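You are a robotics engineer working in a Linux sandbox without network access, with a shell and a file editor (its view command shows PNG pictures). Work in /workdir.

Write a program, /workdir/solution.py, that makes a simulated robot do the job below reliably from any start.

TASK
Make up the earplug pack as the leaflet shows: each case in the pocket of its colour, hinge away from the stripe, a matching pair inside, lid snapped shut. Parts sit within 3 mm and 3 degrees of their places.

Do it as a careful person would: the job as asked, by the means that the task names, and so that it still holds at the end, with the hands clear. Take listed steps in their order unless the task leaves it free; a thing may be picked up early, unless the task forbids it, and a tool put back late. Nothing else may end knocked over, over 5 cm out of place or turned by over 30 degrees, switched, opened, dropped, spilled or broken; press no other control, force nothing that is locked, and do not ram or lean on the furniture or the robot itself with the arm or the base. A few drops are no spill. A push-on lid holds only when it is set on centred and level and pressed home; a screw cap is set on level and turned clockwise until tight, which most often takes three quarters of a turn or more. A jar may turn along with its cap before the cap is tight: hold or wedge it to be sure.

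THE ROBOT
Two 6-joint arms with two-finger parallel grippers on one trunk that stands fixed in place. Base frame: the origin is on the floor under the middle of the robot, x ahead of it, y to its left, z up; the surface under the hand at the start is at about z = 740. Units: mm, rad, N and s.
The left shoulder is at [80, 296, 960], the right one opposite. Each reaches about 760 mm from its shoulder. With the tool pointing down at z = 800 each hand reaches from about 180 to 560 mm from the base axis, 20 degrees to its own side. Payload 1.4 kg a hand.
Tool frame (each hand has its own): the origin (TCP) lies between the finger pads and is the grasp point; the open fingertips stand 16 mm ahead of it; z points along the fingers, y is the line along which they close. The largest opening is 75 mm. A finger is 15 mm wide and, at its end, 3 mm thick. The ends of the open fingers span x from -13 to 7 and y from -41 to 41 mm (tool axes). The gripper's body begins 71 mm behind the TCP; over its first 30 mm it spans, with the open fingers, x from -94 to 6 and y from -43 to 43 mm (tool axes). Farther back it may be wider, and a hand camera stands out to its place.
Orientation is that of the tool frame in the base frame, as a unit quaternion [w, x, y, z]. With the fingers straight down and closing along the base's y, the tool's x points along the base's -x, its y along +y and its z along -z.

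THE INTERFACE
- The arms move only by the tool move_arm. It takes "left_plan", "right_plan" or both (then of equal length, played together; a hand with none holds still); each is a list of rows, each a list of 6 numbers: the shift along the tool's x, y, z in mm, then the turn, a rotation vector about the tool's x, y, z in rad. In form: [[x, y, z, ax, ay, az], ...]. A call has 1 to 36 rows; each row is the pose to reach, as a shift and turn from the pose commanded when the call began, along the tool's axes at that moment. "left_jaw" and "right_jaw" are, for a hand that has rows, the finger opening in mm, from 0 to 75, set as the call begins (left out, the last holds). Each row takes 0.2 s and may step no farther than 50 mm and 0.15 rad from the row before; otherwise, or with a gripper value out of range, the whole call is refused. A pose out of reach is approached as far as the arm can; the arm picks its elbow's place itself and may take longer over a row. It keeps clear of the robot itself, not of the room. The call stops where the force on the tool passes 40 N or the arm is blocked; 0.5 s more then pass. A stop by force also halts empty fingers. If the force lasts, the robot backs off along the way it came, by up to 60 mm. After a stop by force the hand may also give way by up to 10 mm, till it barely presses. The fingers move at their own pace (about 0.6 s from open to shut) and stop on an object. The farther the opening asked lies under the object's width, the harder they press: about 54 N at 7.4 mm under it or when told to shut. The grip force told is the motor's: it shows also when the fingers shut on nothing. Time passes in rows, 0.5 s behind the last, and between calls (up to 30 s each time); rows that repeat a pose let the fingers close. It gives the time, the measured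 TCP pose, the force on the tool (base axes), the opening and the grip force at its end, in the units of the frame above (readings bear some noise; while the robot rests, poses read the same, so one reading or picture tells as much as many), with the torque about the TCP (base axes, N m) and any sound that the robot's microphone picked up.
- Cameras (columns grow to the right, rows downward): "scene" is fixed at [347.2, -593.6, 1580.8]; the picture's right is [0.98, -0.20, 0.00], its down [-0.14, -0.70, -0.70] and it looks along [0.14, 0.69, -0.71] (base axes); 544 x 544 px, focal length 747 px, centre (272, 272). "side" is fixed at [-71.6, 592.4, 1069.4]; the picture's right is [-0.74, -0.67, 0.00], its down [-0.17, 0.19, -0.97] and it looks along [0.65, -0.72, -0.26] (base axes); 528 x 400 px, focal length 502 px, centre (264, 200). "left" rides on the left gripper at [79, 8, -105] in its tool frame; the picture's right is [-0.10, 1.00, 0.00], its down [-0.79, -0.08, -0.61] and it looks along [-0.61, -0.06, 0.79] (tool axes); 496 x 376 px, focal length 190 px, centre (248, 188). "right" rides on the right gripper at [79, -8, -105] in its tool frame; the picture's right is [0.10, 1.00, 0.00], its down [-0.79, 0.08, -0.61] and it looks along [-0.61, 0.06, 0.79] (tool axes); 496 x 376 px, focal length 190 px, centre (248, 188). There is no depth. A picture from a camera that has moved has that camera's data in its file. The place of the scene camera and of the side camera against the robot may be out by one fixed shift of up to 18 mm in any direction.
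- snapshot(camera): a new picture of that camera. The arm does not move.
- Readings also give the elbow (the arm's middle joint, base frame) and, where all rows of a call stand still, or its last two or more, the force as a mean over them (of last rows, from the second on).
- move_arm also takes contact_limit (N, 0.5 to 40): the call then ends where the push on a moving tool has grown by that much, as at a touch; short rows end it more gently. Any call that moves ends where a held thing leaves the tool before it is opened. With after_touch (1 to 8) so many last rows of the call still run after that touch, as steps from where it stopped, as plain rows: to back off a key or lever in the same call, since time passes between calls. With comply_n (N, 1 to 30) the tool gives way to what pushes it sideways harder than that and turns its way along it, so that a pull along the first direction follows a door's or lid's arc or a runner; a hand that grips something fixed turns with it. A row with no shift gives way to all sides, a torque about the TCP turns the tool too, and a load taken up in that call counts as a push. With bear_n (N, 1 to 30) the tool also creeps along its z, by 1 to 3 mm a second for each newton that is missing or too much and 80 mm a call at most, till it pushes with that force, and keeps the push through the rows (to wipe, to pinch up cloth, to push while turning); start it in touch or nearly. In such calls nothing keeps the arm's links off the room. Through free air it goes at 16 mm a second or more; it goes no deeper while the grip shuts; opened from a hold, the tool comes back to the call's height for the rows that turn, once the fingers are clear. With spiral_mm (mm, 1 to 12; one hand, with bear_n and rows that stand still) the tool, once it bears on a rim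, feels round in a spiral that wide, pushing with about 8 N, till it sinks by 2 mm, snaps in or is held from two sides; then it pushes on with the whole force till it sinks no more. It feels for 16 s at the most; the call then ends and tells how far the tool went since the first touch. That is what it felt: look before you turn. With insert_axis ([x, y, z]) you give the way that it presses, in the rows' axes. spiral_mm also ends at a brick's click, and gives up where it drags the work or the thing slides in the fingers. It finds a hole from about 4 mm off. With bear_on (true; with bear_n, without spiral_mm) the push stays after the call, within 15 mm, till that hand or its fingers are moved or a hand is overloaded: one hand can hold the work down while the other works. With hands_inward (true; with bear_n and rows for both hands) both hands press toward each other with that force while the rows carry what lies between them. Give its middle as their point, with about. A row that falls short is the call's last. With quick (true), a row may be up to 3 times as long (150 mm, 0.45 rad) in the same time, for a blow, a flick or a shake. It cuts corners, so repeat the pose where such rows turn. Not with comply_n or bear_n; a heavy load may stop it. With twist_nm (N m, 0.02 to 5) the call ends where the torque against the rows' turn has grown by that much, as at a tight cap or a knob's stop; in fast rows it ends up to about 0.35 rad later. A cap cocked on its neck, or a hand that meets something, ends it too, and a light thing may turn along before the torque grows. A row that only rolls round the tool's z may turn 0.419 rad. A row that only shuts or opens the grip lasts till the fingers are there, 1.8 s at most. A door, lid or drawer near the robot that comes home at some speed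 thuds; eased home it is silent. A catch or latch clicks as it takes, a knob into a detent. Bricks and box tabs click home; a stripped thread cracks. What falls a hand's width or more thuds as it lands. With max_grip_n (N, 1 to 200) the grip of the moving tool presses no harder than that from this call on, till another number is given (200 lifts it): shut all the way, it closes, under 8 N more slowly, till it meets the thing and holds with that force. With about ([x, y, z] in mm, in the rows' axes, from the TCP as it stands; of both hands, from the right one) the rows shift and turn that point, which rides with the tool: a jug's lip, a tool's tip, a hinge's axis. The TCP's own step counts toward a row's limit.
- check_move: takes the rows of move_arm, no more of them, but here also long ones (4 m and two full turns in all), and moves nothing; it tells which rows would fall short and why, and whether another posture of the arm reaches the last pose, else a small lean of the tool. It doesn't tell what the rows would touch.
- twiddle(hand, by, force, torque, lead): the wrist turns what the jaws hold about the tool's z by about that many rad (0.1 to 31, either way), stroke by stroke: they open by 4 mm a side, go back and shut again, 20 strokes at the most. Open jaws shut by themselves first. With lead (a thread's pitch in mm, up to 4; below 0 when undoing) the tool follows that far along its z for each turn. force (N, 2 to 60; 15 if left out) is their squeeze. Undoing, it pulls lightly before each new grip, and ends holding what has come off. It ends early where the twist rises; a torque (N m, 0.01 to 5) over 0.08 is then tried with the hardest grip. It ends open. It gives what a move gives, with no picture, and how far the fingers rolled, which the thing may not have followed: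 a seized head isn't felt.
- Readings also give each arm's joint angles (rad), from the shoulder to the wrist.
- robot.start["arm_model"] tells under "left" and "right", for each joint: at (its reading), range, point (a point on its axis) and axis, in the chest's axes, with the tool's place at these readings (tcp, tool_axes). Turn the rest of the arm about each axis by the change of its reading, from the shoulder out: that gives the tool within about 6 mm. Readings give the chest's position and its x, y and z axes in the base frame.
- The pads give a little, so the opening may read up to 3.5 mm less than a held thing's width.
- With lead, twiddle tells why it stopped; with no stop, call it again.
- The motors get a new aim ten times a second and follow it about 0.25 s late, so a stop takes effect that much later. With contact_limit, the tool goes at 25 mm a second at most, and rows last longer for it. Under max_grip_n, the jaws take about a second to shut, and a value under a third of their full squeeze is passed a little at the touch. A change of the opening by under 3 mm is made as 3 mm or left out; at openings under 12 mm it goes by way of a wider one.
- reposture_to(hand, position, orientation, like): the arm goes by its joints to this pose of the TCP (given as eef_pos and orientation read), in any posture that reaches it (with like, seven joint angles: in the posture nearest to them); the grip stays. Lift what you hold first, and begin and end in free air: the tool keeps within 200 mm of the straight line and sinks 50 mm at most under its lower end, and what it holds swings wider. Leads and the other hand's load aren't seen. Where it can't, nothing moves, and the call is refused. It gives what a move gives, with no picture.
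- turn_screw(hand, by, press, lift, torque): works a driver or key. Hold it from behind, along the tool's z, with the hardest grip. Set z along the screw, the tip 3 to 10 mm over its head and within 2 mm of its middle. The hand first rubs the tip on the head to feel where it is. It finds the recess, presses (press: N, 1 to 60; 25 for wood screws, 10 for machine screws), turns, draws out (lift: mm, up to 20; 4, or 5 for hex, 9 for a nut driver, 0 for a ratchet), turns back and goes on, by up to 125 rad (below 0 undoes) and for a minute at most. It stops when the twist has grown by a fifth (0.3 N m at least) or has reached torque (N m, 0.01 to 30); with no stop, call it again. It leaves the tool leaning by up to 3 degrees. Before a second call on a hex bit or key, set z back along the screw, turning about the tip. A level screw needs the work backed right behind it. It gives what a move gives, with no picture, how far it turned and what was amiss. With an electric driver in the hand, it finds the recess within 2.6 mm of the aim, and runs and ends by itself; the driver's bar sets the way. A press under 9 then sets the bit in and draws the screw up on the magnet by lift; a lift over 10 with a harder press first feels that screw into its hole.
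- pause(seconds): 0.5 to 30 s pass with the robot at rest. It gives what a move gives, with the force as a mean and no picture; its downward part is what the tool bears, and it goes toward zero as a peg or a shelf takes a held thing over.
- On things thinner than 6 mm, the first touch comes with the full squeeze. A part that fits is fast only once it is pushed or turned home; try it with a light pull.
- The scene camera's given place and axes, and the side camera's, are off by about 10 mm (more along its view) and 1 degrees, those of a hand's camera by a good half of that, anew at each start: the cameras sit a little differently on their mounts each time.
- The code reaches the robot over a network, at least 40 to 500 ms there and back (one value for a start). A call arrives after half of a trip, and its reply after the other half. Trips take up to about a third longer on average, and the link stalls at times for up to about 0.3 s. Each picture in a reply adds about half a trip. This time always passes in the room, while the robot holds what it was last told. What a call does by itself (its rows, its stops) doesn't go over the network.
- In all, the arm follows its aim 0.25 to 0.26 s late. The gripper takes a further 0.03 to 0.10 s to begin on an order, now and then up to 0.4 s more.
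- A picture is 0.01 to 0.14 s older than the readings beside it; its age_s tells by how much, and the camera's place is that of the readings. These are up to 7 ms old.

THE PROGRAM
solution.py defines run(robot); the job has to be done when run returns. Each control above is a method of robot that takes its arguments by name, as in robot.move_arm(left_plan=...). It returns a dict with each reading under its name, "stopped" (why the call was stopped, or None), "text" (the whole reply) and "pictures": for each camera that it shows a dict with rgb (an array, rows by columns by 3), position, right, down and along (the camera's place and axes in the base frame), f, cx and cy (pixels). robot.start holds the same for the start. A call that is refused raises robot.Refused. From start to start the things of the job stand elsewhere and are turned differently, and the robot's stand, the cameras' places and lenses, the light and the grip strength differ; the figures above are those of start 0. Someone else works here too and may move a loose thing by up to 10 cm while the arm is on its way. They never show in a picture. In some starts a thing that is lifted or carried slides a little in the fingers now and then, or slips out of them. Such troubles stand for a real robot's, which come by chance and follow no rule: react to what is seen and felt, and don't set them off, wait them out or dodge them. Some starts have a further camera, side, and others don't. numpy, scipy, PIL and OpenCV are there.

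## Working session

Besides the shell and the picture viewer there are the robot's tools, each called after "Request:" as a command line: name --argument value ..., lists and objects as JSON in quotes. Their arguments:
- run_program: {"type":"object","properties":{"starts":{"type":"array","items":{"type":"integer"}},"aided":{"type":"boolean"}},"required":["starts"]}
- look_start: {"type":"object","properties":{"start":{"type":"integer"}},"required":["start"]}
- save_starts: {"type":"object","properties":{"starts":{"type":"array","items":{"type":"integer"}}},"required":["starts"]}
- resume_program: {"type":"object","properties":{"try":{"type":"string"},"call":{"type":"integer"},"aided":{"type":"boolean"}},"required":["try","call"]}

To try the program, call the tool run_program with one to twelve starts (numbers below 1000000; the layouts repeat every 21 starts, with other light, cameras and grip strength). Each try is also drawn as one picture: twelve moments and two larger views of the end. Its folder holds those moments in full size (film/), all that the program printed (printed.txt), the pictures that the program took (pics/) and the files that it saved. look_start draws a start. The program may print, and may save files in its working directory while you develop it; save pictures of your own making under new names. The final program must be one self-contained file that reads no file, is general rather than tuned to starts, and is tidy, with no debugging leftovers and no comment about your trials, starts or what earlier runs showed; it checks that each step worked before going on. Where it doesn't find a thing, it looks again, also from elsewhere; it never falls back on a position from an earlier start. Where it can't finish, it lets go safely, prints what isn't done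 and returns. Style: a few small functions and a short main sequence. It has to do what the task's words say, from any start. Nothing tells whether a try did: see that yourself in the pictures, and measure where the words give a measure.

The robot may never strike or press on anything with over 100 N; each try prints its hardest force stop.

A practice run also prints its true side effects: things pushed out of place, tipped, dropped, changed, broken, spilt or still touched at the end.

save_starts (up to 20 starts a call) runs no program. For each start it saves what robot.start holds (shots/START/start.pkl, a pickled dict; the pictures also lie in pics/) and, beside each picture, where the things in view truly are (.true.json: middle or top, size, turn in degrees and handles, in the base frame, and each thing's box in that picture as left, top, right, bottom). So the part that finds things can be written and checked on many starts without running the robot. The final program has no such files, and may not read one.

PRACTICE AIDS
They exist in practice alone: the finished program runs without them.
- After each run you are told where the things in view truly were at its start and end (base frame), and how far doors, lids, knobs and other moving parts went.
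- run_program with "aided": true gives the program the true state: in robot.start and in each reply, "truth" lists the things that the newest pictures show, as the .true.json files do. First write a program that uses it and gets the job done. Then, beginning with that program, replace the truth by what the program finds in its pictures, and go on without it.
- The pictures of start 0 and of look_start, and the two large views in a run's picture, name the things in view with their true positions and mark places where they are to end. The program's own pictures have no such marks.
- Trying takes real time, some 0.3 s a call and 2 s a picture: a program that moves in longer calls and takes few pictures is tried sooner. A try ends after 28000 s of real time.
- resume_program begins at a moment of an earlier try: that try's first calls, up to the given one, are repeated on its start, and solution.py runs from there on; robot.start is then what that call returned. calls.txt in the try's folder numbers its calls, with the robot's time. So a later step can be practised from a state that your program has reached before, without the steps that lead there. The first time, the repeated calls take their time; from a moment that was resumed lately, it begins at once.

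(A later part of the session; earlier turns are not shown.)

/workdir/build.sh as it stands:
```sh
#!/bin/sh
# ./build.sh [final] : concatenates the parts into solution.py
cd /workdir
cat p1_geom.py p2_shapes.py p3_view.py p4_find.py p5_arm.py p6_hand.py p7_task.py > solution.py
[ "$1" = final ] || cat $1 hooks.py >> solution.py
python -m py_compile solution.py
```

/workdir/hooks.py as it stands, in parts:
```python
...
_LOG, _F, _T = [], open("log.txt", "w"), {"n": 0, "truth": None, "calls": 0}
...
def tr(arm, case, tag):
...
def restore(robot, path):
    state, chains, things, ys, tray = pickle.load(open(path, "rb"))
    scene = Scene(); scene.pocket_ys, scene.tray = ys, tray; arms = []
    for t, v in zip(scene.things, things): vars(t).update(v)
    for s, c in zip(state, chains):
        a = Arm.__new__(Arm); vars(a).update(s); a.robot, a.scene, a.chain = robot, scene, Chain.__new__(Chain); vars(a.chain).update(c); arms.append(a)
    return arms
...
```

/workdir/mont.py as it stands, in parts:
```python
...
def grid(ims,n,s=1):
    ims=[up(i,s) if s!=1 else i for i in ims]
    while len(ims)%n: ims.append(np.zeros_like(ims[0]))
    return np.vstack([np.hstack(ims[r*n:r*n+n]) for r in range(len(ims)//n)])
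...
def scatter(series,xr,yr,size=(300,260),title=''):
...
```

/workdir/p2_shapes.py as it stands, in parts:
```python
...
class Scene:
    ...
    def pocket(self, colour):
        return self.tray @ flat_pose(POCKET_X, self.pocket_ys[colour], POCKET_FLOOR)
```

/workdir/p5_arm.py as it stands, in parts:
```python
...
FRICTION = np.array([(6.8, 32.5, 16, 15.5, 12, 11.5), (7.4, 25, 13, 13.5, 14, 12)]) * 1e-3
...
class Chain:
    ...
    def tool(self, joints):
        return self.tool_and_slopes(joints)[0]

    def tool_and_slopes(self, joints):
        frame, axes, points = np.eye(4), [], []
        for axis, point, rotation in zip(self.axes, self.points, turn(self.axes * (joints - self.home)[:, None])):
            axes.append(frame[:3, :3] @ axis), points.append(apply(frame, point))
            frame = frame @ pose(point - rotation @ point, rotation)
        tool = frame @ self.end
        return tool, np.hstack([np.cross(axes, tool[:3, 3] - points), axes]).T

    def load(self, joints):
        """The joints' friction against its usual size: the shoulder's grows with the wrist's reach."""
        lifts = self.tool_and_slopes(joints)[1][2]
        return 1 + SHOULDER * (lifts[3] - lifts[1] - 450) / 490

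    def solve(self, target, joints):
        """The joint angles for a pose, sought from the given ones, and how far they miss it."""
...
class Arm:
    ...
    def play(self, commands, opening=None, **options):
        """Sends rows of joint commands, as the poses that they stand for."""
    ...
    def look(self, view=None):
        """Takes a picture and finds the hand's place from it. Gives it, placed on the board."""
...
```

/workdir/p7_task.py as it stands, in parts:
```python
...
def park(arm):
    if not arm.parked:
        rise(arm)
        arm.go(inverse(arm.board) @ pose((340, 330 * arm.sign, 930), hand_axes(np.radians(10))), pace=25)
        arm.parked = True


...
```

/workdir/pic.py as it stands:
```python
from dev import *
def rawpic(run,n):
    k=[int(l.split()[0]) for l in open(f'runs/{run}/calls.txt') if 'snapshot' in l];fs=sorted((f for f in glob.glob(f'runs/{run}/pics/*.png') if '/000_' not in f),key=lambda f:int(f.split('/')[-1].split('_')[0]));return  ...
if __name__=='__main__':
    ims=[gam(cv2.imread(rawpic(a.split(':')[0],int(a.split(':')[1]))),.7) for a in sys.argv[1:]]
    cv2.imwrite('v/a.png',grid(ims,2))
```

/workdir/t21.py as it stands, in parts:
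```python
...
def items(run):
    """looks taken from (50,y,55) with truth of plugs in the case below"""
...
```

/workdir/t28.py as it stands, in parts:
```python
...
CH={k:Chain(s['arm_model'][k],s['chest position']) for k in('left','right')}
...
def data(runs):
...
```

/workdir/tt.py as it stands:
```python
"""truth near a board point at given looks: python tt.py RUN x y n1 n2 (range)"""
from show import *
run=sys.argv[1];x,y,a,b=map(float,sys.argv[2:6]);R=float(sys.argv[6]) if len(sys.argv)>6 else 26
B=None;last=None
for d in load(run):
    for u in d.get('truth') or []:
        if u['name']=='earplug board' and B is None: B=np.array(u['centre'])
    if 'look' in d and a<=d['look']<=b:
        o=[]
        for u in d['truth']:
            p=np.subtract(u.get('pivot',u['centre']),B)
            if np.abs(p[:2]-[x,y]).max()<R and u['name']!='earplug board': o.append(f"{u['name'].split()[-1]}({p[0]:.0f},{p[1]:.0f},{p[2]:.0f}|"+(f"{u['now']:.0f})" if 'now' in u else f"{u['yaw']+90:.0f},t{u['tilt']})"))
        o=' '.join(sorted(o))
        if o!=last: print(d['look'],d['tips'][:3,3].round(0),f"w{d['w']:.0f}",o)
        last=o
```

```bash
cd /workdir && ls runs/025_start29/*.pkl | tr '\n' ' '; sed -n 352,358p runs/025_start29/calls.txt | cut -c1-200; cat > t32.py <<'E'
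from t28 import *
R=data(['025'])
import collections
G=collections.defaultdict(list)
for r in R: G[r['f'],r['side']].append(r)
W=np.array([3,5,7,6,3,3])*1e-3
tot=[[],[]];el=[]
for (f,side),Q in sorted(G.items()):
    ch=CH[side];A=[];y=[];w=[];E=[]
    for r in Q:
        T,J=ch.tool_and_slopes(r['q']);Rm=np.kron(np.eye(2),T[:3,:3]);Ji=np.linalg.solve(J,Rm)
        ld=ch.load(r['q'])
        for j in range(6):
            if abs(r['lead'][j])>.006 and abs(r['dq'][j])>.02 and r['q'][2]>.4:
                fr=np.zeros(12);s=np.sign(r['lead'][j]);fr[j+6*(s>0)]=s*ld[j]
                A.append(np.r_[Ji[j],fr]);y.append(r['fr'][j]-s*FRICTION[int(s>0),j]*ld[j]);w.append(1/W[j]);E.append((j,r['q'][2]))
    A,y,w,E=map(np.array,(A,y,w,E))
    pri=np.r_[[5]*3,[.01]*3,[.002]*12]
    out=[]
    for use in (0,1):
        p=pri.copy();p[:6]*=use or 1e-4
        ww=w.copy()
        for it in range(3):
            x=np.linalg.solve((A.T*ww**2)@A+np.diag(p**-2),(A.T*ww**2)@y);res=y-A@x;ww=w/np.sqrt(1+(res*w/2)**2)
        tot[use].append(res)
    el.append(E)
    print(f[9:16],side[0],x[:3],x[3:6]*1e3)
E=np.vstack(el)
for use in(0,1):
    r=np.concatenate(tot[use])*1e3
    for lo,hi in((0,.8),(.8,1.1),(1.1,3)): print(use,lo,[round(1.48*np.median(abs(r[(E[:,0]==j)&(E[:,1]>lo)&(E[:,1]<hi)])),1) for j in range(6)])
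E
python t32.py
```

```text
runs/025_start29/log.pkl runs/025_start29/state114.pkl runs/025_start29/state165.pkl runs/025_start29/state215.pkl runs/025_start29/state262.pkl runs/025_start29/state334.pkl runs/025_start29/state348.pkl runs/025_start29/state40.pkl runs/025_start29/state454.pkl runs/025_start29/state475.pkl runs/025_start29/state493.pkl runs/025_start29/state498.pkl runs/025_start29/state541.pkl runs/025_start29/state545.pkl runs/025_start29/state551.pkl runs/025_start29/state65.pkl runs/025_start29/state90.pkl 352 564.6 s move_arm
353 564.8 s snapshot
354 566.9 s move_arm
355 567.1 s snapshot
356 573.9 s move_arm
357 576.6 s move_arm
358 578.6 s move_arm
start20 l [ 0.3 -0.2 -0.3] [ 0.28 -0.95 -0.3 ]
start20 r [-0.16  0.56 -0.55] [-1.65 -1.31 -1.1 ]
start21 l [ 0.   -0.02 -0.5 ] [ 0.68 -0.88 -0.65]
start21 r [-0.44 -0.1  -0.26] [ 0.67 -0.53 -2.09]
start22 l [ 0.53  0.54 -0.12] [-0.77 -0.64  0.18]
start22 r [-0.35 -0.02  0.15] [-0.   -1.8  -0.96]
start23 l [-1.07  0.41  0.05] [-0.   -1.8   0.34]
start23 r [-0.85  0.66 -0.45] [ 0.82 -1.57  0.3 ]
start24 l [-0.33  0.13 -0.51] [-0.17 -2.91 -0.5 ]
start24 r [-0.74 -0.48 -0.07] [ 1.26 -3.06 -1.05]
start25 l [0.35 0.07 0.14] [ 0.11  0.53 -0.15]
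start25 r [-0.48  0.13 -0.88] [-0.86 -0.67  0.2 ]
start26 l [-0.01 -0.01 -0.63] [ 0.06 -1.23  0.06]
start26 r [-1.4  -0.24  0.26] [-0.67 -3.52 -0.25]
start27 l [-0.1   0.27  0.52] [ 0.39 -1.59  0.55]
start27 r [-0.68  0.59  0.47] [-0.99 -0.3   0.27]
start28 l [-1.19  0.44  0.24] [-0.53 -1.47 -1.04]
start28 r [0.21 0.09 0.5 ] [ 0.76  1.59 -0.67]
start29 l [ 0.08  0.8  -0.22] [-0.43  0.72 -0.08]
start29 r [1.04 0.13 0.53] [-0.66  1.77  0.05]
start30 l [-0.52  0.39 -0.69] [ 0.78 -0.89 -1.04]
start30 r [-0.41 -0.84  0.37] [ 0.8  -0.6   1.81]
start31 l [0.09 0.63 0.09] [-1.54 -1.27  0.88]
start31 r [-0.22  0.25 -0.35] [ 0.26 -2.07 -0.19]
0 0 [np.float64(2.2), np.float64(7.1), np.float64(12.7), np.float64(7.5), np.float64(2.2), np.float64(2.1)]
0 0.8 [np.float64(1.9), np.float64(4.6), np.float64(8.2), np.float64(5.6), np.float64(2.1), np.float64(2.0)]
0 1.1 [np.float64(1.9), np.float64(3.7), np.float64(4.8), np.float64(4.4), np.float64(2.6), np.float64(2.5)]
1 0 [np.float64(2.3), np.float64(6.4), np.float64(10.2), np.float64(6.3), np.float64(2.0), np.float64(2.1)]
1 0.8 [np.float64(2.0), np.float64(4.8), np.float64(8.4), np.float64(5.6), np.float64(2.1), np.float64(2.1)]
1 1.1 [np.float64(2.0), np.float64(3.6), np.float64(4.7), np.float64(4.5), np.float64(2.6), np.float64(2.5)]
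```

```bash
cd /workdir && cat > e13.py <<'E'

def run(robot):
    arms = restore(robot, "/workdir/runs/025_start29/state348.pkl")
    L = pickle.load(open("/workdir/runs/025_start29/log.pkl", "rb"))
    a = arms[0]; a.reading = robot.start
    a.aim = a.chain.tool([d for d in L if d.get("n") == 354][0]["cmd"][-1])
    cmd = [d for d in L if d.get("n") == 356][0]["cmd"]
    _T["board"] = np.array([510., 30, 751])
    case = a.scene.cases["yellow"]
    a.look(); tr(a, case, "start")
    for lo, hi in zip([0, 5, 7, 9, 11, 13, 15, 17, 19, 21, 23, 25, 27], [5, 7, 9, 11, 13, 15, 17, 19, 21, 23, 25, 27, 30]):
        a.play(cmd[lo:hi]); a.look(); tr(a, case, hi)
E
./build.sh e13.py
```

```text
(no output)
```

Request:
resume_program --try "025_start29" --call 354 --aided true

```text
start 29: the program ran to its end; ended at 585 s after 27 calls; force stops 0; side effects: flanged yellow on the floor; picture: runs/026_start29/film.png
truly, at the start (base frame, mm): tinted case middle [535.0, 195.0, 756.0], turned -90.0 degrees; silicone plug middle [438.0, -78.0, 766.0], turned -90.0 degrees; silicone plug middle [438.0, 186.0, 766.0], turned -90.0 degrees; tinted case middle [535.0, -205.0, 756.0], turned -90.0 degrees; silicone plug middle [438.0, 90.0, 766.0], turned -90.0 degrees; silicone plug middle [438.0, -174.0, 766.0], turned -90.0 degrees; tinted case middle [535.0, 265.0, 756.0], turned -90.0 degrees; silicone plug middle [438.0, 138.0, 766.0], turned -90.0 degrees; silicone plug middle [438.0, -30.0, 766.0], turned -90.0 degrees; tinted case middle [535.0, -135.0, 756.0], turned -90.0 degrees; silicone plug middle [438.0, -126.0, 766.0], turned -90.0 degrees; silicone plug middle [438.0, 234.0, 766.0], turned -90.0 degrees; blue case lid middle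 [571.0, -135.0, 767.0], turned to 146.3 degrees (shut 0.0, open 170.0); earplug board middle [510.0, 30.0, 751.0], turned -90.0 degrees; yellow case lid middle [571.0, -205.0, 767.0], turned to 146.3 degrees (shut 0.0, open 170.0); pack tray middle [540.0, 30.0, 755.0], turned -90.0 degrees
truly, at the end (base frame, mm): tinted case middle [545.0, 112.0, 760.0], turned -90.0 degrees; silicone plug middle [544.0, 105.0, 763.0], turned -90.0 degrees; silicone plug middle [544.0, 119.0, 763.0], turned -88.0 degrees; tinted case middle [292.0, -361.0, 750.0], turned 179.0 degrees; silicone plug middle [187.0, -779.0, 6.0], turned 138.0 degrees; silicone plug middle [533.0, -353.0, 746.0], turned -55.0 degrees; tinted case middle [544.0, 3.0, 760.0], turned -90.0 degrees; silicone plug middle [544.0, 9.0, 763.0], turned -88.0 degrees; silicone plug middle [541.0, -6.0, 763.0], turned -90.0 degrees; tinted case middle [544.0, -51.0, 760.0], turned -90.0 degrees; silicone plug middle [547.0, -59.0, 764.0], turned -90.0 degrees; silicone plug middle [541.0, -48.0, 763.0], turned -85.0 degrees; pack tray middle [540.0, 31.0, 755.0], turned -90.0 degrees; red case lid middle [545.0, 112.0, 770.0], turned to -0.0 degrees (shut 0.0, open 170.0); earplug board middle [510.0, 30.0, 751.0], turned -90.0 degrees; green case lid middle [580.0, 3.0, 771.0], turned to 147.3 degrees (shut 0.0, open 170.0)
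truly, parts that move: blue case lid turns from 0 (shut) to 170 (open) degrees: 146.3 at the start, 146.3 to 147.8 on the way, 147.8 at the end; yellow case lid turns from 0 (shut) to 170 (open) degrees: 146.3 at the start, 145.9 to 147.5 on the way, 145.9 at the end; red case lid turns from 0 (shut) to 170 (open) degrees: 146.3 at the start, -0 to 147.4 on the way, -0 at the end; green case lid turns from 0 (shut) to 170 (open) degrees: 146.3 at the start, 146.3 to 147.3 on the way, 147.3 at the end
```

```bash
cd /workdir && grep "TR" runs/026_start29/log.txt | cut -c1-170 | head -4; python tt.py 025_start29 35 27 250 362 | cut -c1-220 | tail -12; grep -n "^[A-Z]" runs/025_start29/log.txt | sed -n '/SHUT_CASE red/,/SHUT_LID left yellow/p' | cut -c1-170
```

```text
  TR start yellow f [72.5  0.8 10.7] lid None case [ 34. -27.   9.] 0.0 0 tray [30.  1.] 0.0 P[0. 6. 3.]2,0 P[-3. -9.  3.]0,0
  TR 5 yellow f [57.9  2.3 16.5] lid None case [ 34. -27.   9.] 0.0 0 tray [30.  1.] 0.0 P[0. 6. 3.]2,0 P[-3. -9.  3.]0,0
  TR 7 yellow f [48.2  0.8 23.8] lid None case [ 34. -27.   9.] 0.0 0 tray [30.  1.] 0.0 P[0. 6. 3.]2,0 P[-3. -9.  3.]0,0
  TR 9 yellow f [43.1  1.2 27. ] lid None case [ 34. -27.   9.] 0.0 0 tray [30.  1.] 0.0 P[0. 6. 3.]2,0 P[-3. -9.  3.]0,0
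251 [-45. -37.  42.] w10 
494:SHUT_CASE red
495:FILL_CASE red
496:SEAT_CASE red
498:SHUT_LID left red case
508:INSPECT red case
516:CHECKPOINT 348
517:SHUT_CASE yellow
518:FILL_CASE yellow
519:SEAT_CASE yellow
520:SHUT_LID left yellow case
721:SHUT_CASE red
722:FILL_CASE red
723:SEAT_CASE red
725:CHECKPOINT 498
726:CONFIRM_CASE yellow
727:INSPECT yellow case
734:SHUT_CASE yellow
735:FILL_CASE yellow
736:SEAT_CASE yellow
737:SEARCH yellow case
755:TROUBLE in search the yellow case isn't to be seen
756:CONFIRM_CASE yellow
757:INSPECT yellow case
765:SHUT_CASE yellow
766:FILL_CASE yellow
767:SEAT_CASE yellow
768:SEARCH yellow case
786:TROUBLE in search the yellow case isn't to be seen
788:CHECKPOINT 541
789:CONFIRM_CASE green
790:INSPECT green case
797:SHUT_CASE green
798:FILL_CASE green
799:SEAT_CASE green
801:CHECKPOINT 545
802:CONFIRM_CASE blue
803:INSPECT blue case
811:SHUT_CASE blue
812:FILL_CASE blue
813:SEAT_CASE blue
815:CHECKPOINT 551
```

```bash
cd /workdir && python tt.py 025_start29 35 27 150 255 | cut -c1-220 | tail -8; sed -n '/CHECKPOINT 215/,/CHECKPOINT 262/p' runs/025_start29/log.txt | cut -c1-170 | head -50
```

```text
192 [50. 29. 55.] w14 case(35,27,9|0,t0) lid(53,27,14|147) plug(34,35,12|0,t0)
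195 [ -79. -201.   45.] w21 case(35,27,9|0,t0) plug(34,35,12|0,t0)
201 [-44.  18.  41.] w10 case(35,27,9|0,t0) lid(53,27,14|147) plug(34,35,12|0,t0)
203 [27. 19. 37.] w10 case(35,27,9|0,t0) lid(53,27,14|147) plug(34,35,12|0,t0) plug(36,19,36|1,t12)
205 [26. 19. 17.] w10 case(35,27,9|0,t0) lid(53,27,14|147) plug(34,35,12|0,t0) plug(35,19,15|1,t13)
207 [27. 23. 27.] w10 case(35,27,9|0,t0) lid(53,27,14|147) plug(34,35,12|0,t0) plug(37,23,26|1,t12)
209 [25. 21. 13.] w10 case(35,27,9|0,t0) lid(53,27,14|147) plug(34,21,12|1,t11) plug(34,36,11|3,t0)
215 [50. 28. 55.] w14 
CHECKPOINT 215
FILL_CASE green
SEAT_CASE green
 216 l 19r (-178.8,285.3,178.6|r-0.2 p10.5 y2.8) dq[-534 -975  944  296 -211 -436] miss[ 0  2 -4 10  3  2] w13.6 F[-1  1 -2] 
PICK right green plug (-8.5,0.0,-0.8|r0.0 p38.0 y-0.0)
 217 r 31r (-80.2,106.3,42.9|r-0.2 p37.8 y5.0) dq[1194  987 -860 -424  523 1049] miss[  2  -5  14 -14   0   0] w21.0 F[-2 -3 -1] {'heard': 'thud, thud, thud'}
 218 look (-77.9,105.8,43.4|r-0.2 p37.8 y5.0) jump[ 2.3 -0.5  0.5] sh 0.80 chi 2.5 tray[0.3 0.1] c0.4
       green plug (-71.4,108.1,14.5|r0.0 p0.0 y-0.3) d[ 1.   0.6 -0. ] lid 147 sh 0.93 ov 0.60 TRUE [-72. 108.  15.] t0 y0
 219 r 8r (-79.5,107.8,14.9|r-0.1 p38.0 y-0.2) dq[ 15  86 -55  22  44 112] miss[ 1 -1  3 -2  0  3] w21.0 F[-2 -2 -1] 
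 220 look (-79.4,107.5,15.4|r-0.3 p37.9 y-0.3) jump[ 0.1 -0.3  0.6] sh 0.77 chi 2.7 tray[0.4 0. ] c0.3
       green plug (-70.0,108.0,14.5|r0.0 p0.0 y0.6) d[ 1.4 -0.1 -0. ] lid 147 sh 0.88 ov 0.51 TRUE [-72. 108.  15.] t0 y0
 221 r 6r (-79.8,107.7,13.7|r0.4 p36.8 y-0.0) dq[ -7   0   0   0 -28   0] miss[ 0  0 -2  2 -3  2] w21.0 F[ 1  1 -1] 
 222 look (-80.2,108.8,14.0|r0.5 p36.8 y0.1) jump[-0.5  1.1  0.3] sh 0.77 chi 1.7 tray[ 0.5 -0. ] c0.4
       green plug (-69.7,108.0,14.5|r0.0 p0.0 y1.0) d[ 1.8 -0.2 -0. ] lid 147 sh 0.87 ov 0.54 TRUE [-72. 108.  15.] t0 y0
 223 r 6r (-80.2,108.8,14.0|r0.5 p36.8 y0.1) dq[0 0 0 0 0 0] miss[0 0 0 0 0 0] w10.5 F[3 4 0] 
PUT right green plug (-7.3,0.0,4.9|r0.0 p-36.8 y-0.0)
 224 r 7r (-80.9,108.2,44.2|r0.6 p37.0 y0.3) dq[ -1 -39 -39  77  -1  -2] miss[  0  13 -18  10   0   3] w10.5 F[-4 -7  0] 
 225 r 11r (-46.7,-20.5,39.3|r-0.4 p24.4 y-0.1) dq[-280 -201  349  -81 -240 -223] miss[-2 -9  7 -9 -1 -4] w10.5 F[3 4 0] 
 226 look (-46.2,-20.9,39.6|r-0.3 p24.5 y-0.3) jump[ 0.5 -0.4  0.3] sh 0.89 chi 1.1 tray[ 0.6 -0.1] c0.5
       green plug (-37.5,-20.9,38.3|r-0.3 p12.3 y-0.3) d[0.  0.  0.2] lid 147 sh 0.73 ov 0.51 TRUE [-37. -20.  39.] t12 y1
 227 r 8r (30.6,-19.0,41.1|r0.6 p25.5 y-0.1) dq[ -90  266 -502  192  -31  -93] miss[ 2 -2 -1  5  1 -1] w10.5 F[2 1 0] 
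 228 look (30.1,-19.3,39.9|r0.5 p25.5 y-0.1) jump[-0.5 -0.3 -1.2] sh 0.95 chi 0.9 tray[ 0.6 -0.3] c0.3
 229 r 6r (28.3,-21.1,26.0|r0.3 p25.3 y0.1) dq[  2  12  31 -43   0  -1] miss[  2   8 -16   4   0   3] w10.5 F[-3 -3  0] 
 230 look (27.3,-19.5,26.3|r0.3 p25.3 y0.4) jump[-1.   1.7  0.3] sh 0.90 chi 1.9 tray[ 0.7 -0.3] c0.4
 231 r 6r (30.4,-18.8,26.8|r0.2 p26.1 y0.0) dq[ 0  0  0 -9  6  3] miss[-1 -2  3  0 -5 -1] w10.5 F[5 4 0] 
 232 look (30.8,-18.9,27.2|r0.4 p26.1 y-0.1) jump[ 0.4 -0.1  0.4] sh 0.93 chi 1.1 tray[ 0.7 -0.5] c0.3
 233 r 8r (28.5,-20.9,17.3|r-0.2 p25.4 y-0.1) dq[ 0 20  0  0  0  0] miss[ 0  3 -3  4  0  0] w10.5 F[-4 -3  0] 
 234 look (28.0,-21.1,16.5|r-0.3 p25.3 y-0.1) jump[-0.5 -0.2 -0.8] sh 0.90 chi 1.0 tray[ 0.7 -0.6] c0.2
 235 r 3r (27.8,-20.8,16.4|r-0.2 p25.2 y-0.0) dq[0 0 0 0 0 0] miss[0 0 0 0 2 0] w14.3 F[-4 -3 -1] 
 236 r 7r (24.8,-23.4,15.2|r-0.6 p24.8 y-0.1) dq[  0 -15   0   0   0   0] miss[  0  -6 -21   3  -2   0] w14.3 F[ 0  1 -1] 
 237 r 7r (24.7,-22.4,41.0|r-0.4 p24.9 y0.1) dq[ -1 -28 -52  81   0  -1] miss[-1  1 -5  8  2  1] w14.3 F[ 0  1 -1] 
 238 r 6r (46.7,-32.1,43.4|r-1.0 p26.7 y-0.1) dq[-27  28 -95  11  14 -34] miss[  2 -21   1  -8  -2   1] w14.3 F[8 4 0] 
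 239 look (47.0,-34.2,43.0|r-1.1 p26.7 y-0.4) jump[ 0.4 -2.1 -0.4] sh 0.96 chi 2.1 tray[ 0.8 -0.7] c0.2
  PLUGS [6.5]
PICK right green plug (-8.5,0.0,-0.8|r0.0 p38.0 y-0.0)
 240 r 11r (-81.4,-58.3,41.4|r0.2 p37.9 y-3.4) dq[ 181 -588 1135 -648  201  178] miss[-2 -1 -1  1  2 -2] w20.6 F[1 2 0] 
 241 look (-81.3,-57.0,42.4|r0.4 p37.9 y-3.2) jump[0.2 1.3 1. ] sh 0.79 chi 1.6 tray[ 0.8 -0.6] c0.2
       green plug (-71.2,-59.9,14.5|r0.0 p0.0 y-0.0) d[ 1.  -0.1 -0. ] lid 147 sh 1.00 ov 0.65 TRUE [-72. -60.  15.] t0 y0
 242 r 8r (-79.2,-58.4,16.9|r0.4 p38.1 y-0.0) dq[ -11   56   51 -133  -26  -68] miss[ 0  5  2 -2  4 -2] w20.6 F[0 0 0] 
 243 look (-78.7,-59.0,17.6|r0.4 p38.1 y-0.1) jump[ 0.5 -0.7  0.7] sh 0.74 chi 2.0 tray[ 0.8 -0.6] c0.2
       green plug (-70.6,-59.8,14.5|r0.0 p0.0 y-0.6) d[ 0.6  0.2 -0. ] lid 147 sh 0.96 ov 0.59 TRUE [-72. -60.  15.] t0 y0
 244 r 6r (-79.1,-59.4,16.3|r0.3 p38.0 y-0.2) dq[0 9 0 0 0 3] miss[0 6 0 0 0 1] w20.6 F[-2 -1  1] 
 245 look (-79.1,-59.3,16.6|r0.3 p38.0 y-0.1) jump[0.1 0.  0.3] sh 0.74 chi 1.7 tray[ 0.8 -0.6] c0.5
       green plug (-70.5,-59.8,14.5|r0.0 p0.0 y-0.1) d[ 0.7  0.1 -0. ] lid 147 sh 0.92 ov 0.58 TRUE [-72. -60.  15.] t0 y0
 246 r 6r (-80.3,-60.3,15.0|r1.4 p36.4 y0.1) dq[-16   0   0   8 -41   0] miss[-1  2 -2  3 -3  2] w20.6 F[-2  0  0] 
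 247 look (-81.0,-59.7,14.4|r1.4 p36.4 y0.2) jump[-0.8  0.6 -0.6] sh 0.75 chi 1.1 tray[ 0.8 -0.6] c0.4
       green plug (-70.3,-59.9,14.5|r0.0 p0.0 y0.7) d[ 0.9  0.1 -0. ] lid 147 sh 0.96 ov 0.60 TRUE [-72. -60.  15.] t0 y0
 248 r 6r (-81.0,-59.7,14.4|r1.4 p36.4 y0.2) dq[0 0 0 0 0 0] miss[0 0 0 0 0 0] w10.5 F[-1  0 -1] 
PUT right green plug (-8.0,0.0,5.7|r0.0 p-36.4 y-0.0)
 249 r 7r (-80.2,-59.1,43.2|r1.7 p36.3 y0.3) dq[ -2 -67 -25  92  -1  -2] miss[ 2  2  3 -1  5  2] w10.5 F[1 1 0] 
```

```bash
cd /workdir && sed -n '/^ 201 look/,/CHECKPOINT 215/p' runs/025_start29/log.txt | cut -c1-170; rm -f v/a.png; python pic.py 025_start29:205 025_start29:207 025_start29:209 025_start29:215
```

```text
 201 look (-44.3,18.0,41.1|r-0.2 p30.7 y-0.3) jump[ 1.2 -1.7 -0.3] sh 0.87 chi 2.6 tray[0.4 0.4] c0.3
       yellow plug (-34.9,17.9,39.7|r-0.2 p12.3 y-0.2) d[0.1 0.  0.5] lid 147 sh 0.76 ov 0.71 TRUE [-35.  18.  40.] t13 y1
 202 r 8r (29.1,18.9,38.0|r0.1 p31.3 y-0.4) dq[ -90  256 -478  169  -35  -92] miss[ 5 -8  1 -4 -2  0] w10.5 F[5 5 0] 
 203 look (27.4,19.3,37.0|r0.0 p31.3 y-0.3) jump[-1.7  0.4 -0.9] sh 0.93 chi 1.3 tray[0.5 0.4] c0.6
 204 r 6r (26.3,18.5,17.2|r-0.2 p30.7 y-0.1) dq[  3  12  23 -46  -2  -1] miss[  3 -16   2  -7   2   1] w10.5 F[ 7  6 -2] 
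 205 look (25.7,18.7,16.6|r-0.3 p30.7 y-0.1) jump[-0.6  0.2 -0.7] sh 0.90 chi 1.7 tray[0.5 0.5] c0.6
 206 r 6r (27.8,22.4,26.6|r1.1 p31.3 y-0.6) dq[  0 -17   0   0  -5  11] miss[ 1  2 -2  2  2 -3] w10.5 F[2 3 0] 
 207 look (27.4,22.6,27.3|r1.1 p31.3 y-0.6) jump[-0.4  0.2  0.7] sh 0.90 chi 1.5 tray[0.3 0.4] c0.1
 208 r 8r (25.3,20.3,12.9|r0.2 p30.3 y-0.6) dq[ 0 20  0  0  0  0] miss[  0 -13  14  -4   0   0] w10.5 F[ 1  1 -2] 
 209 look (25.1,20.5,12.7|r0.3 p30.3 y-0.6) jump[-0.2  0.2 -0.2] sh 0.92 chi 1.2 tray[0.1 0.4] c0.3
 210 r 3r (24.8,21.1,12.7|r0.3 p30.3 y-0.6) dq[0 0 0 0 0 0] miss[-1  0  0  0  0 -2] w12.9 F[ 1  1 -1] 
 211 r 7r (23.9,20.4,15.4|r0.3 p30.3 y-0.6) dq[  0 -14   0   0   0   0] miss[  0  -3 -11   0   0   0] w12.9 F[4 4 0] 
 212 r 7r (23.8,20.5,43.0|r0.3 p30.3 y-0.5) dq[ -1 -26 -55  81   0  -1] miss[ 0  3 -2  1  1  3] w12.9 F[0 0 0] 
 213 r 24r (-179.5,-389.7,179.8|r-0.1 p9.9 y3.1) dq[ -912 -1144  1190   212  -358  -909] miss[-2 -2  5 -5 -2 -1] w12.9 F[0 0 0] 
 214 l 23r (49.2,26.9,55.0|r-0.0 p27.7 y-0.1) dq[ 537  978 -945 -296  212  436] miss[-1 -3  6 -7  3  1] w13.6 F[-2  2 -1] 
 215 look (49.6,28.1,55.4|r0.1 p27.8 y-0.1) jump[0.4 1.3 0.4] sh 0.94 chi 1.2 tray[0.1 0.3] c1.1
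  PLUGS [-10.   11.5   1.5]
  TR fill_case yellow f [14.7  0.7 51.9] lid 147.3 case [35. 81.  9.] 0.0 0 tray [30. -1.] 0.0 P[-2. -8.  3.]-2,0 P[-2.  8.  3.]0,0
CHECKPOINT 215
```

View /workdir/v/a.png

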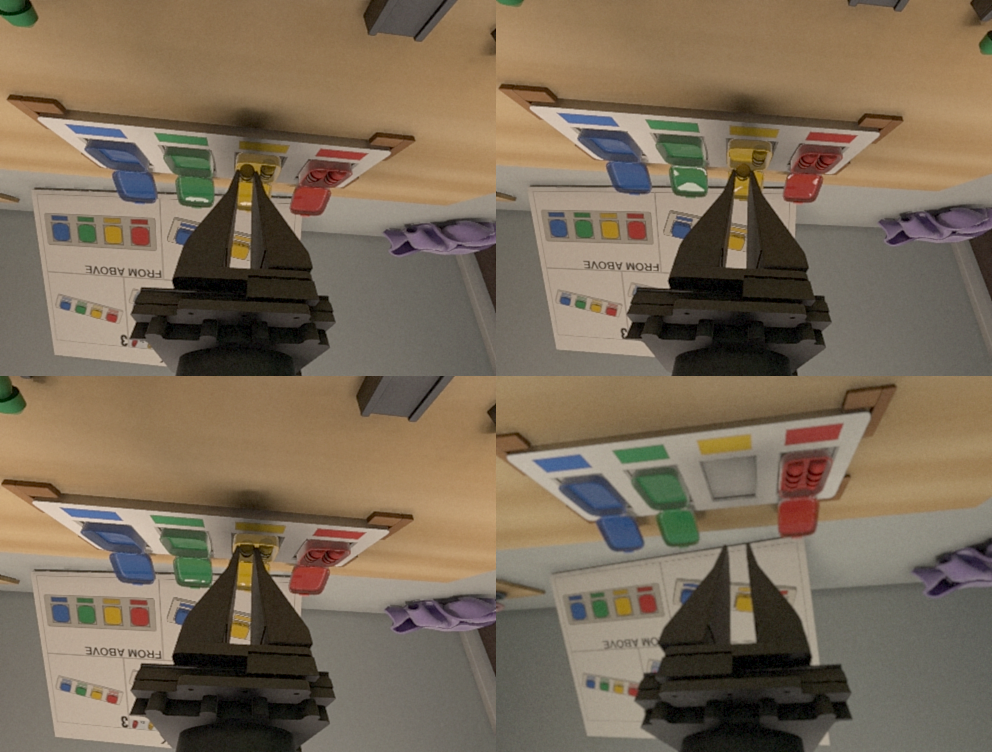

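```bash
cd /workdir && cat > t33.py <<'E'
from t28 import *
R=data(['025'])
print([(r['n'],int(r['dq'][1]*1e3),int(r['lead'][1]*1e3),int(r['fr'][1]*1e3),round(r['q'][1],2)) for r in R if '29' in r['f'] and r['side']=='right' and r['lead'][1]>.004 and 140<r['n']<270])
ims=[]
for st in ('29','20','24'):
  for side in('left','right'):
    Q=[r for r in R if 'start'+st in r['f'] and r['side']==side and abs(r['lead'][1])>.01]
    S=[([r['q'][1] for r in Q if (abs(r['dq'][1])>.03)==b],[r['fr'][1]*1e3/CH[side].load(r['q'])[1] for r in Q if (abs(r['dq'][1])>.03)==b]) for b in(1,0)]
    ims.append(scatter(S,(.3,1.5),(-50,50),title=st+side,size=(400,330)))
cv2.imwrite('v/a.png',grid(ims,3))
E
rm -f v/a.png; python t33.py | sed 's/np.float64//g'
```

```text
[(194, 276, 15, 21, (0.25)), (196, 111, 16, 17, (0.36)), (200, 603, 29, 30, (0.86)), (202, 256, 32, 25, (1.12)), (204, 12, 29, 13, (1.15)), (217, 987, 25, 20, (0.98)), (219, 85, 24, 23, (1.06)), (227, 266, 24, 22, (1.09)), (229, 12, 23, 32, (1.09)), (233, 20, 26, 30, (1.11)), (238, 28, 26, 6, (1.12)), (242, 55, 17, 21, (0.58)), (244, 9, 18, 24, (0.59)), (250, 260, 24, 31, (0.77)), (252, 255, 29, 31, (1.02)), (254, 19, 30, 27, (1.05)), (256, 14, 29, 29, (1.06)), (261, 66, 30, 32, (1.1))]
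```

View /workdir/v/a.png

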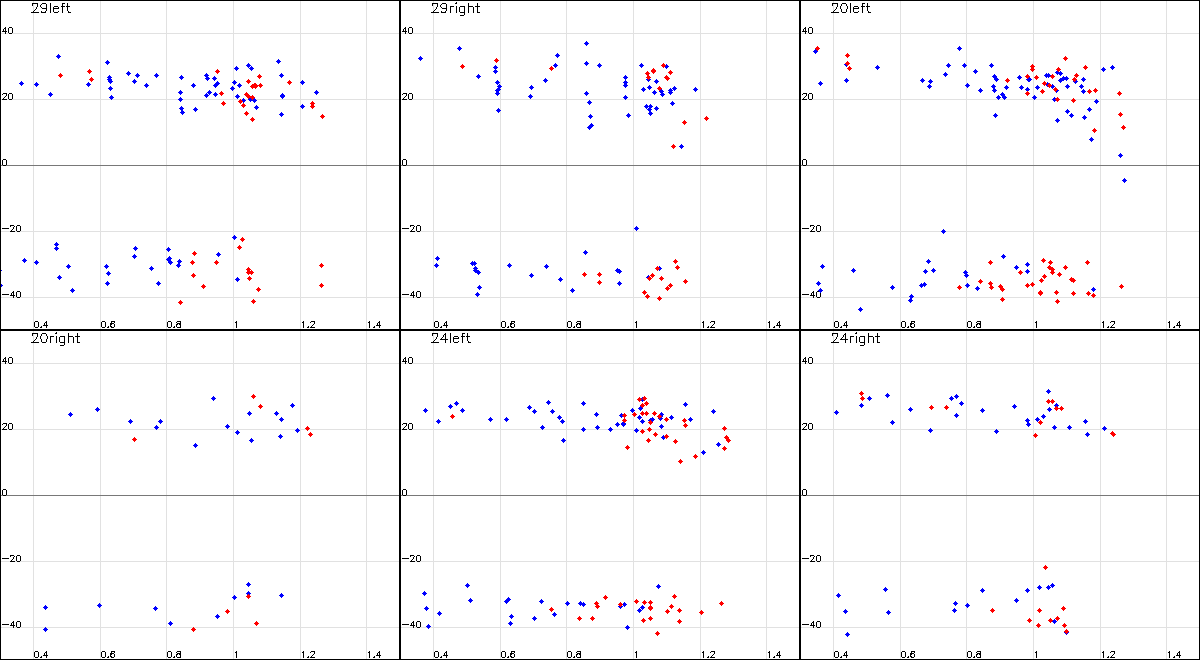

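```bash
cd /workdir
cat > t34.py <<'E'
from t28 import *
R=data(['025','024'])
rows=[]
for r in R:
    ch=CH[r['side']];J=ch.tool_and_slopes(r['q'])[1];e=J@(r['lead']-r['fr'])
    only=abs(np.delete(r['dq'],1)).max()<1e-6
    rows.append((r['q'][2],only,r['lead'][1],abs(r['dq'][1]),e[2],np.hypot(*e[:2])))
a=np.array(rows,float)
for name,k in(('go J2+',(a[:,1]==0)&(a[:,2]>.01)),('go J2-',(a[:,1]==0)&(a[:,2]<-.01)),('go noJ2',(a[:,1]==0)&(abs(a[:,2])<.001)),('lower',(a[:,1]==1)&(a[:,2]>0)),('raise',(a[:,1]==1)&(a[:,2]<0))):
    for lo,hi in((.3,.7),(.7,.85),(.85,1),(1,1.2),(1.2,1.6),(1.6,3)):
        b=a[k&(a[:,0]>=lo)&(a[:,0]<hi)]
        if len(b)>5: print(name,lo,len(b),'z',np.percentile(b[:,4],[0,2,16,50,84,98,100]).round(1),'xy',np.percentile(b[:,5],[50,90,100]).round(1))
E
python t34.py; python - <<'E'
import re,glob,numpy as np
z=[]
for f in sorted(glob.glob('/workdir/runs/025*/log.txt')):
    t=open(f).read().split('\n');st=''
    for i,l in enumerate(t):
        if re.match('[A-Z_]+ ',l): st=l
        m=re.match(r' *\d+ [lr] 3r \((.*?),(.*?),(.*?)\|.* w(1\d\.\d)',l)
        if m and st.startswith('PUT') and 'plug' in st: z.append((float(m[3]),float(m[4])))
z=np.array(z);print(len(z),np.sort(z[:,0]));print(z[z[:,0]<15])
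E
```

```text
go J2+ 0.3 139 z [-9.8 -8.7 -2.5  0.7  3.4 11.9 12.6] xy [1.5 3.5 6.7]
go J2+ 0.7 194 z [-12.   -8.8  -2.2   0.    2.2   4.7   8.8] xy [1.3 3.2 4.9]
go J2+ 0.85 263 z [-7.1 -5.7 -2.2 -0.2  1.7  3.5  4.1] xy [1.2 2.6 5.3]
go J2+ 1 221 z [-5.7 -3.3 -1.9 -0.3  1.3  2.5  4.1] xy [1.1 2.2 3.9]
go J2+ 1.2 252 z [-5.8 -3.2 -1.5 -0.1  1.1  2.4  3.5] xy [1.4 2.8 5.1]
go J2+ 1.6 223 z [-4.7 -3.  -1.   0.6  1.7  2.7  3.3] xy [1.1 2.1 4.2]
go J2- 0.3 9 z [-4.9 -4.1  0.   4.1  5.1  5.8  5.9] xy [2.  4.1 5.3]
go J2- 0.7 52 z [-7.4 -5.3 -2.7 -0.4  3.6  5.3  6.6] xy [1.4 3.2 4.6]
go J2- 0.85 156 z [-7.7 -6.2 -2.6 -0.6  1.8  4.6  8.4] xy [1.3 3.3 6.6]
go J2- 1 127 z [-7.  -5.3 -2.1 -0.1  2.1  4.4  5.6] xy [1.2 2.7 4.8]
go J2- 1.2 159 z [-4.7 -3.2 -1.5  0.1  1.7  3.9  4.6] xy [1.2 2.3 4.2]
go J2- 1.6 392 z [-3.9 -2.4 -1.3  0.1  1.4  3.1  4.6] xy [1.1 2.1 4. ]
go noJ2 0.7 6 z [0.  0.  0.1 0.4 1.5 3.5 3.8] xy [0.6 1.6 2. ]
go noJ2 0.85 11 z [-2.2 -2.1 -1.1 -0.1  0.5  1.5  1.7] xy [0.8 2.  2.1]
go noJ2 1 24 z [-1.2 -1.1 -0.5  0.1  0.5  0.7  0.8] xy [0.6 1.2 1.4]
go noJ2 1.2 15 z [-0.4 -0.4 -0.3 -0.   0.5  1.   1. ] xy [0.8 1.5 2.1]
go noJ2 1.6 85 z [-0.7 -0.5 -0.2  0.   0.5  0.8  1.1] xy [0.7 1.3 1.7]
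lower 0.7 10 z [-1.5 -1.4 -0.6  0.8  2.6  3.1  3.1] xy [0.8 2.3 2.5]
lower 0.85 56 z [-2.6 -2.3 -1.3  0.4  2.3  3.5  3.7] xy [0.8 1.5 2.5]
lower 1 63 z [-2.7 -1.7 -0.7  0.6  2.6  4.4  4.5] xy [0.7 1.3 2.1]
lower 1.2 8 z [-2.5 -2.5 -2.1 -0.3  0.6  0.9  0.9] xy [0.7 1.2 1.4]
raise 0.7 9 z [-5.6 -5.5 -5.  -2.4  1.3  4.9  5.4] xy [1.6 2.7 3.5]
raise 0.85 51 z [-9.7 -7.  -4.  -1.4  0.2  1.8  5.9] xy [0.9 2.  6.2]
raise 1 62 z [-7.4 -6.3 -3.4 -1.1  0.7  2.8  3.1] xy [0.9 1.7 2.9]
raise 1.2 76 z [-6.7 -5.5 -2.7 -1.3  0.6  2.1  2.4] xy [0.5 1.5 2.7]
94 [12.6 12.7 13.2 13.4 13.5 13.6 13.7 14.3 14.4 14.5 14.6 14.7 14.7 14.9
 14.9 15.  15.1 15.1 15.2 15.2 15.3 15.3 15.4 15.4 15.4 15.5 15.5 15.6
 15.6 15.7 15.7 15.7 15.7 15.7 15.8 15.8 15.8 15.9 15.9 15.9 15.9 16.
 16.1 16.2 16.4 16.4 16.4 16.4 16.4 16.4 16.4 16.5 16.5 16.5 16.5 16.6
 16.6 16.6 16.6 16.7 16.8 16.8 16.8 16.9 16.9 16.9 16.9 17.  17.  17.
 17.1 17.2 17.2 17.2 17.3 17.4 17.5 17.5 17.5 17.7 17.7 17.7 17.9 18.2
 18.3 18.4 18.4 18.6 18.6 18.8 18.9 19.1 19.3 20. ]
[[14.7 14.3]
 [13.6 13.6]
 [14.7 14.3]
 [14.9 14.3]
 [13.5 14.3]
 [14.3 13.6]
 [14.5 13.6]
 [14.9 14.4]
 [14.6 14.6]
 [13.7 13.7]
 [13.4 14.7]
 [14.4 13.5]
 [12.7 12.9]
 [12.6 13.6]
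 [13.2 14.5]]
```

```bash
cd /workdir && ls start0 start0/pics; for s in 20 22 23 28; do echo "== $s"; grep "spot .* case" runs/025_start$s/log.txt | cut -c1-90; done; grep -B6 "green plug isn't" runs/025_start23/log.txt | cut -c1-170; python - <<'E'
import re,glob,numpy as np
for f in sorted(glob.glob('/workdir/runs/025*/log.txt')):
    st='';o=[]
    for l in open(f):
        if re.match('[A-Z_]+ ',l): st=l
        m=re.match(r' *(\d+) ',l)
        if m: n=m[1]
        m=re.match(r' +(\w+ \w+) \((.*?),(.*?),(.*?)\|r(\S+) p(\S+) y(\S+)\) d\[(.*?)\].*TRUE \[(.*?)\] t(\S+) y(\S+)',l)
        if m and st.startswith('PUT'):
            d=np.array(m[8].split(),float);t=np.array(m[9].split(),float);p=np.array([m[2],m[3],m[4]],float)
            if abs(d).max()>1.5 or abs(t-p).max()>2 and abs(t-p).max()<30: o.append(f'{n} {m[1]} d{d} err{(p-t).round(1)} p{m[6]} t{m[10]}')
    print(f[-17:-8],o)
E
```

```text
start0:
pics

start0/pics:
000_left.json
000_left.png
000_right.json
000_right.png
000_scene.json
000_scene.png
000_side.json
000_side.png
== 20
       spot red case (25.0,164.6,-0.0|r0.0 p0.0 y0.5) 0.97
       spot green case (25.1,235.8,0.0|r0.0 p-0.0 y-1.4) 0.91
       spot yellow case (24.7,-235.4,-0.0|r0.0 p-0.0 y0.6) 0.92
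       spot blue case (24.7,-165.0,-0.0|r-0.0 p-0.0 y-0.1) 0.91
== 22
       spot red case (25.0,164.7,-0.0|r-0.0 p-0.0 y0.3) 0.93
       spot green case (-125.4,19.2,-11.0|r-0.0 p0.0 y89.7) 0.48
       spot green case (25.2,235.4,-0.0|r-0.0 p0.0 y-1.0) 0.93
       spot yellow case (24.8,-235.3,-0.0|r0.0 p0.0 y0.8) 0.92
       spot blue case (24.9,-165.5,-0.0|r0.0 p0.0 y0.7) 0.94
       spot blue case (45.1,-231.3,-0.0|r-0.0 p0.0 y140.2) 0.72
== 23
       spot red case (24.8,165.0,-0.0|r-0.0 p0.0 y-0.1) 0.96
       spot green case (24.9,235.4,-0.0|r-0.0 p0.0 y-0.4) 0.92
       spot yellow case (25.0,-235.4,-0.0|r0.0 p0.0 y0.7) 0.92
       spot blue case (24.9,-165.1,-0.0|r0.0 p0.0 y0.3) 0.93
       spot yellow case (-17.7,-243.4,0.0|r0.0 p-0.0 y175.9) 0.50
       spot yellow case (-63.0,-242.3,-0.0|r0.0 p0.0 y-0.8) 0.84
== 28
       spot red case (25.0,164.9,-0.0|r0.0 p-0.0 y0.2) 0.92
       spot green case (-118.8,19.3,-11.0|r0.0 p0.0 y85.7) 0.19
       spot green case (25.4,235.7,-0.0|r-0.0 p-0.0 y-1.0) 0.93
       spot yellow case (24.8,-235.4,-0.0|r0.0 p-0.0 y0.5) 0.94
       spot blue case (24.8,-165.3,-0.0|r0.0 p0.0 y0.4) 0.94
       spot red case (82.4,140.5,-0.0|r0.0 p0.0 y74.8) 0.86
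       spot red case (82.6,140.4,-0.0|r0.0 p0.0 y75.7) 0.92
       spot red case (82.5,140.5,-0.0|r0.0 p0.0 y75.6) 0.91
 240 look (50.7,-27.3,54.7|r-0.0 p28.1 y0.3) jump[-0.2  1.7 -1.3] sh 0.98 chi 1.6 tray[ 0.1 -0.1] c0.6
  PLUGS [9.]
PICK left green plug (-8.5,0.0,-0.8|r0.0 p38.0 y-0.0)
 241 l 35r (-116.7,21.8,40.2|r-0.3 p37.7 y-86.2) dq[ -129  -555  1075  -388  -820 -1499] miss[-1  0 -6  3 -5 -5] w20.7 F[ 1  0 -1] 
 242 look (-115.9,20.9,41.7|r-0.1 p37.9 y-86.3) jump[ 0.7 -0.9  1.5] sh 0.87 chi 1.3 tray[ 0.1 -0.2] c1.2
       green plug (-114.4,13.9,-5.3|r-0.0 p-0.0 y-85.5) d[-0.   1.7 -0. ] lid 147 sh 0.39 ov 0.15 TRUE [-72. -60.  15.] t0 y0
TROUBLE in pick the green plug isn't where it was
5_start20 []
5_start21 []
5_start22 []
5_start23 []
5_start24 []
5_start25 []
5_start26 ['60 yellow case d[ 0.   0.1 -1.9] err[-0.2  0.6 -2.6] p-3.5 t2']
5_start27 []
5_start28 []
5_start29 []
5_start30 []
5_start31 []
```

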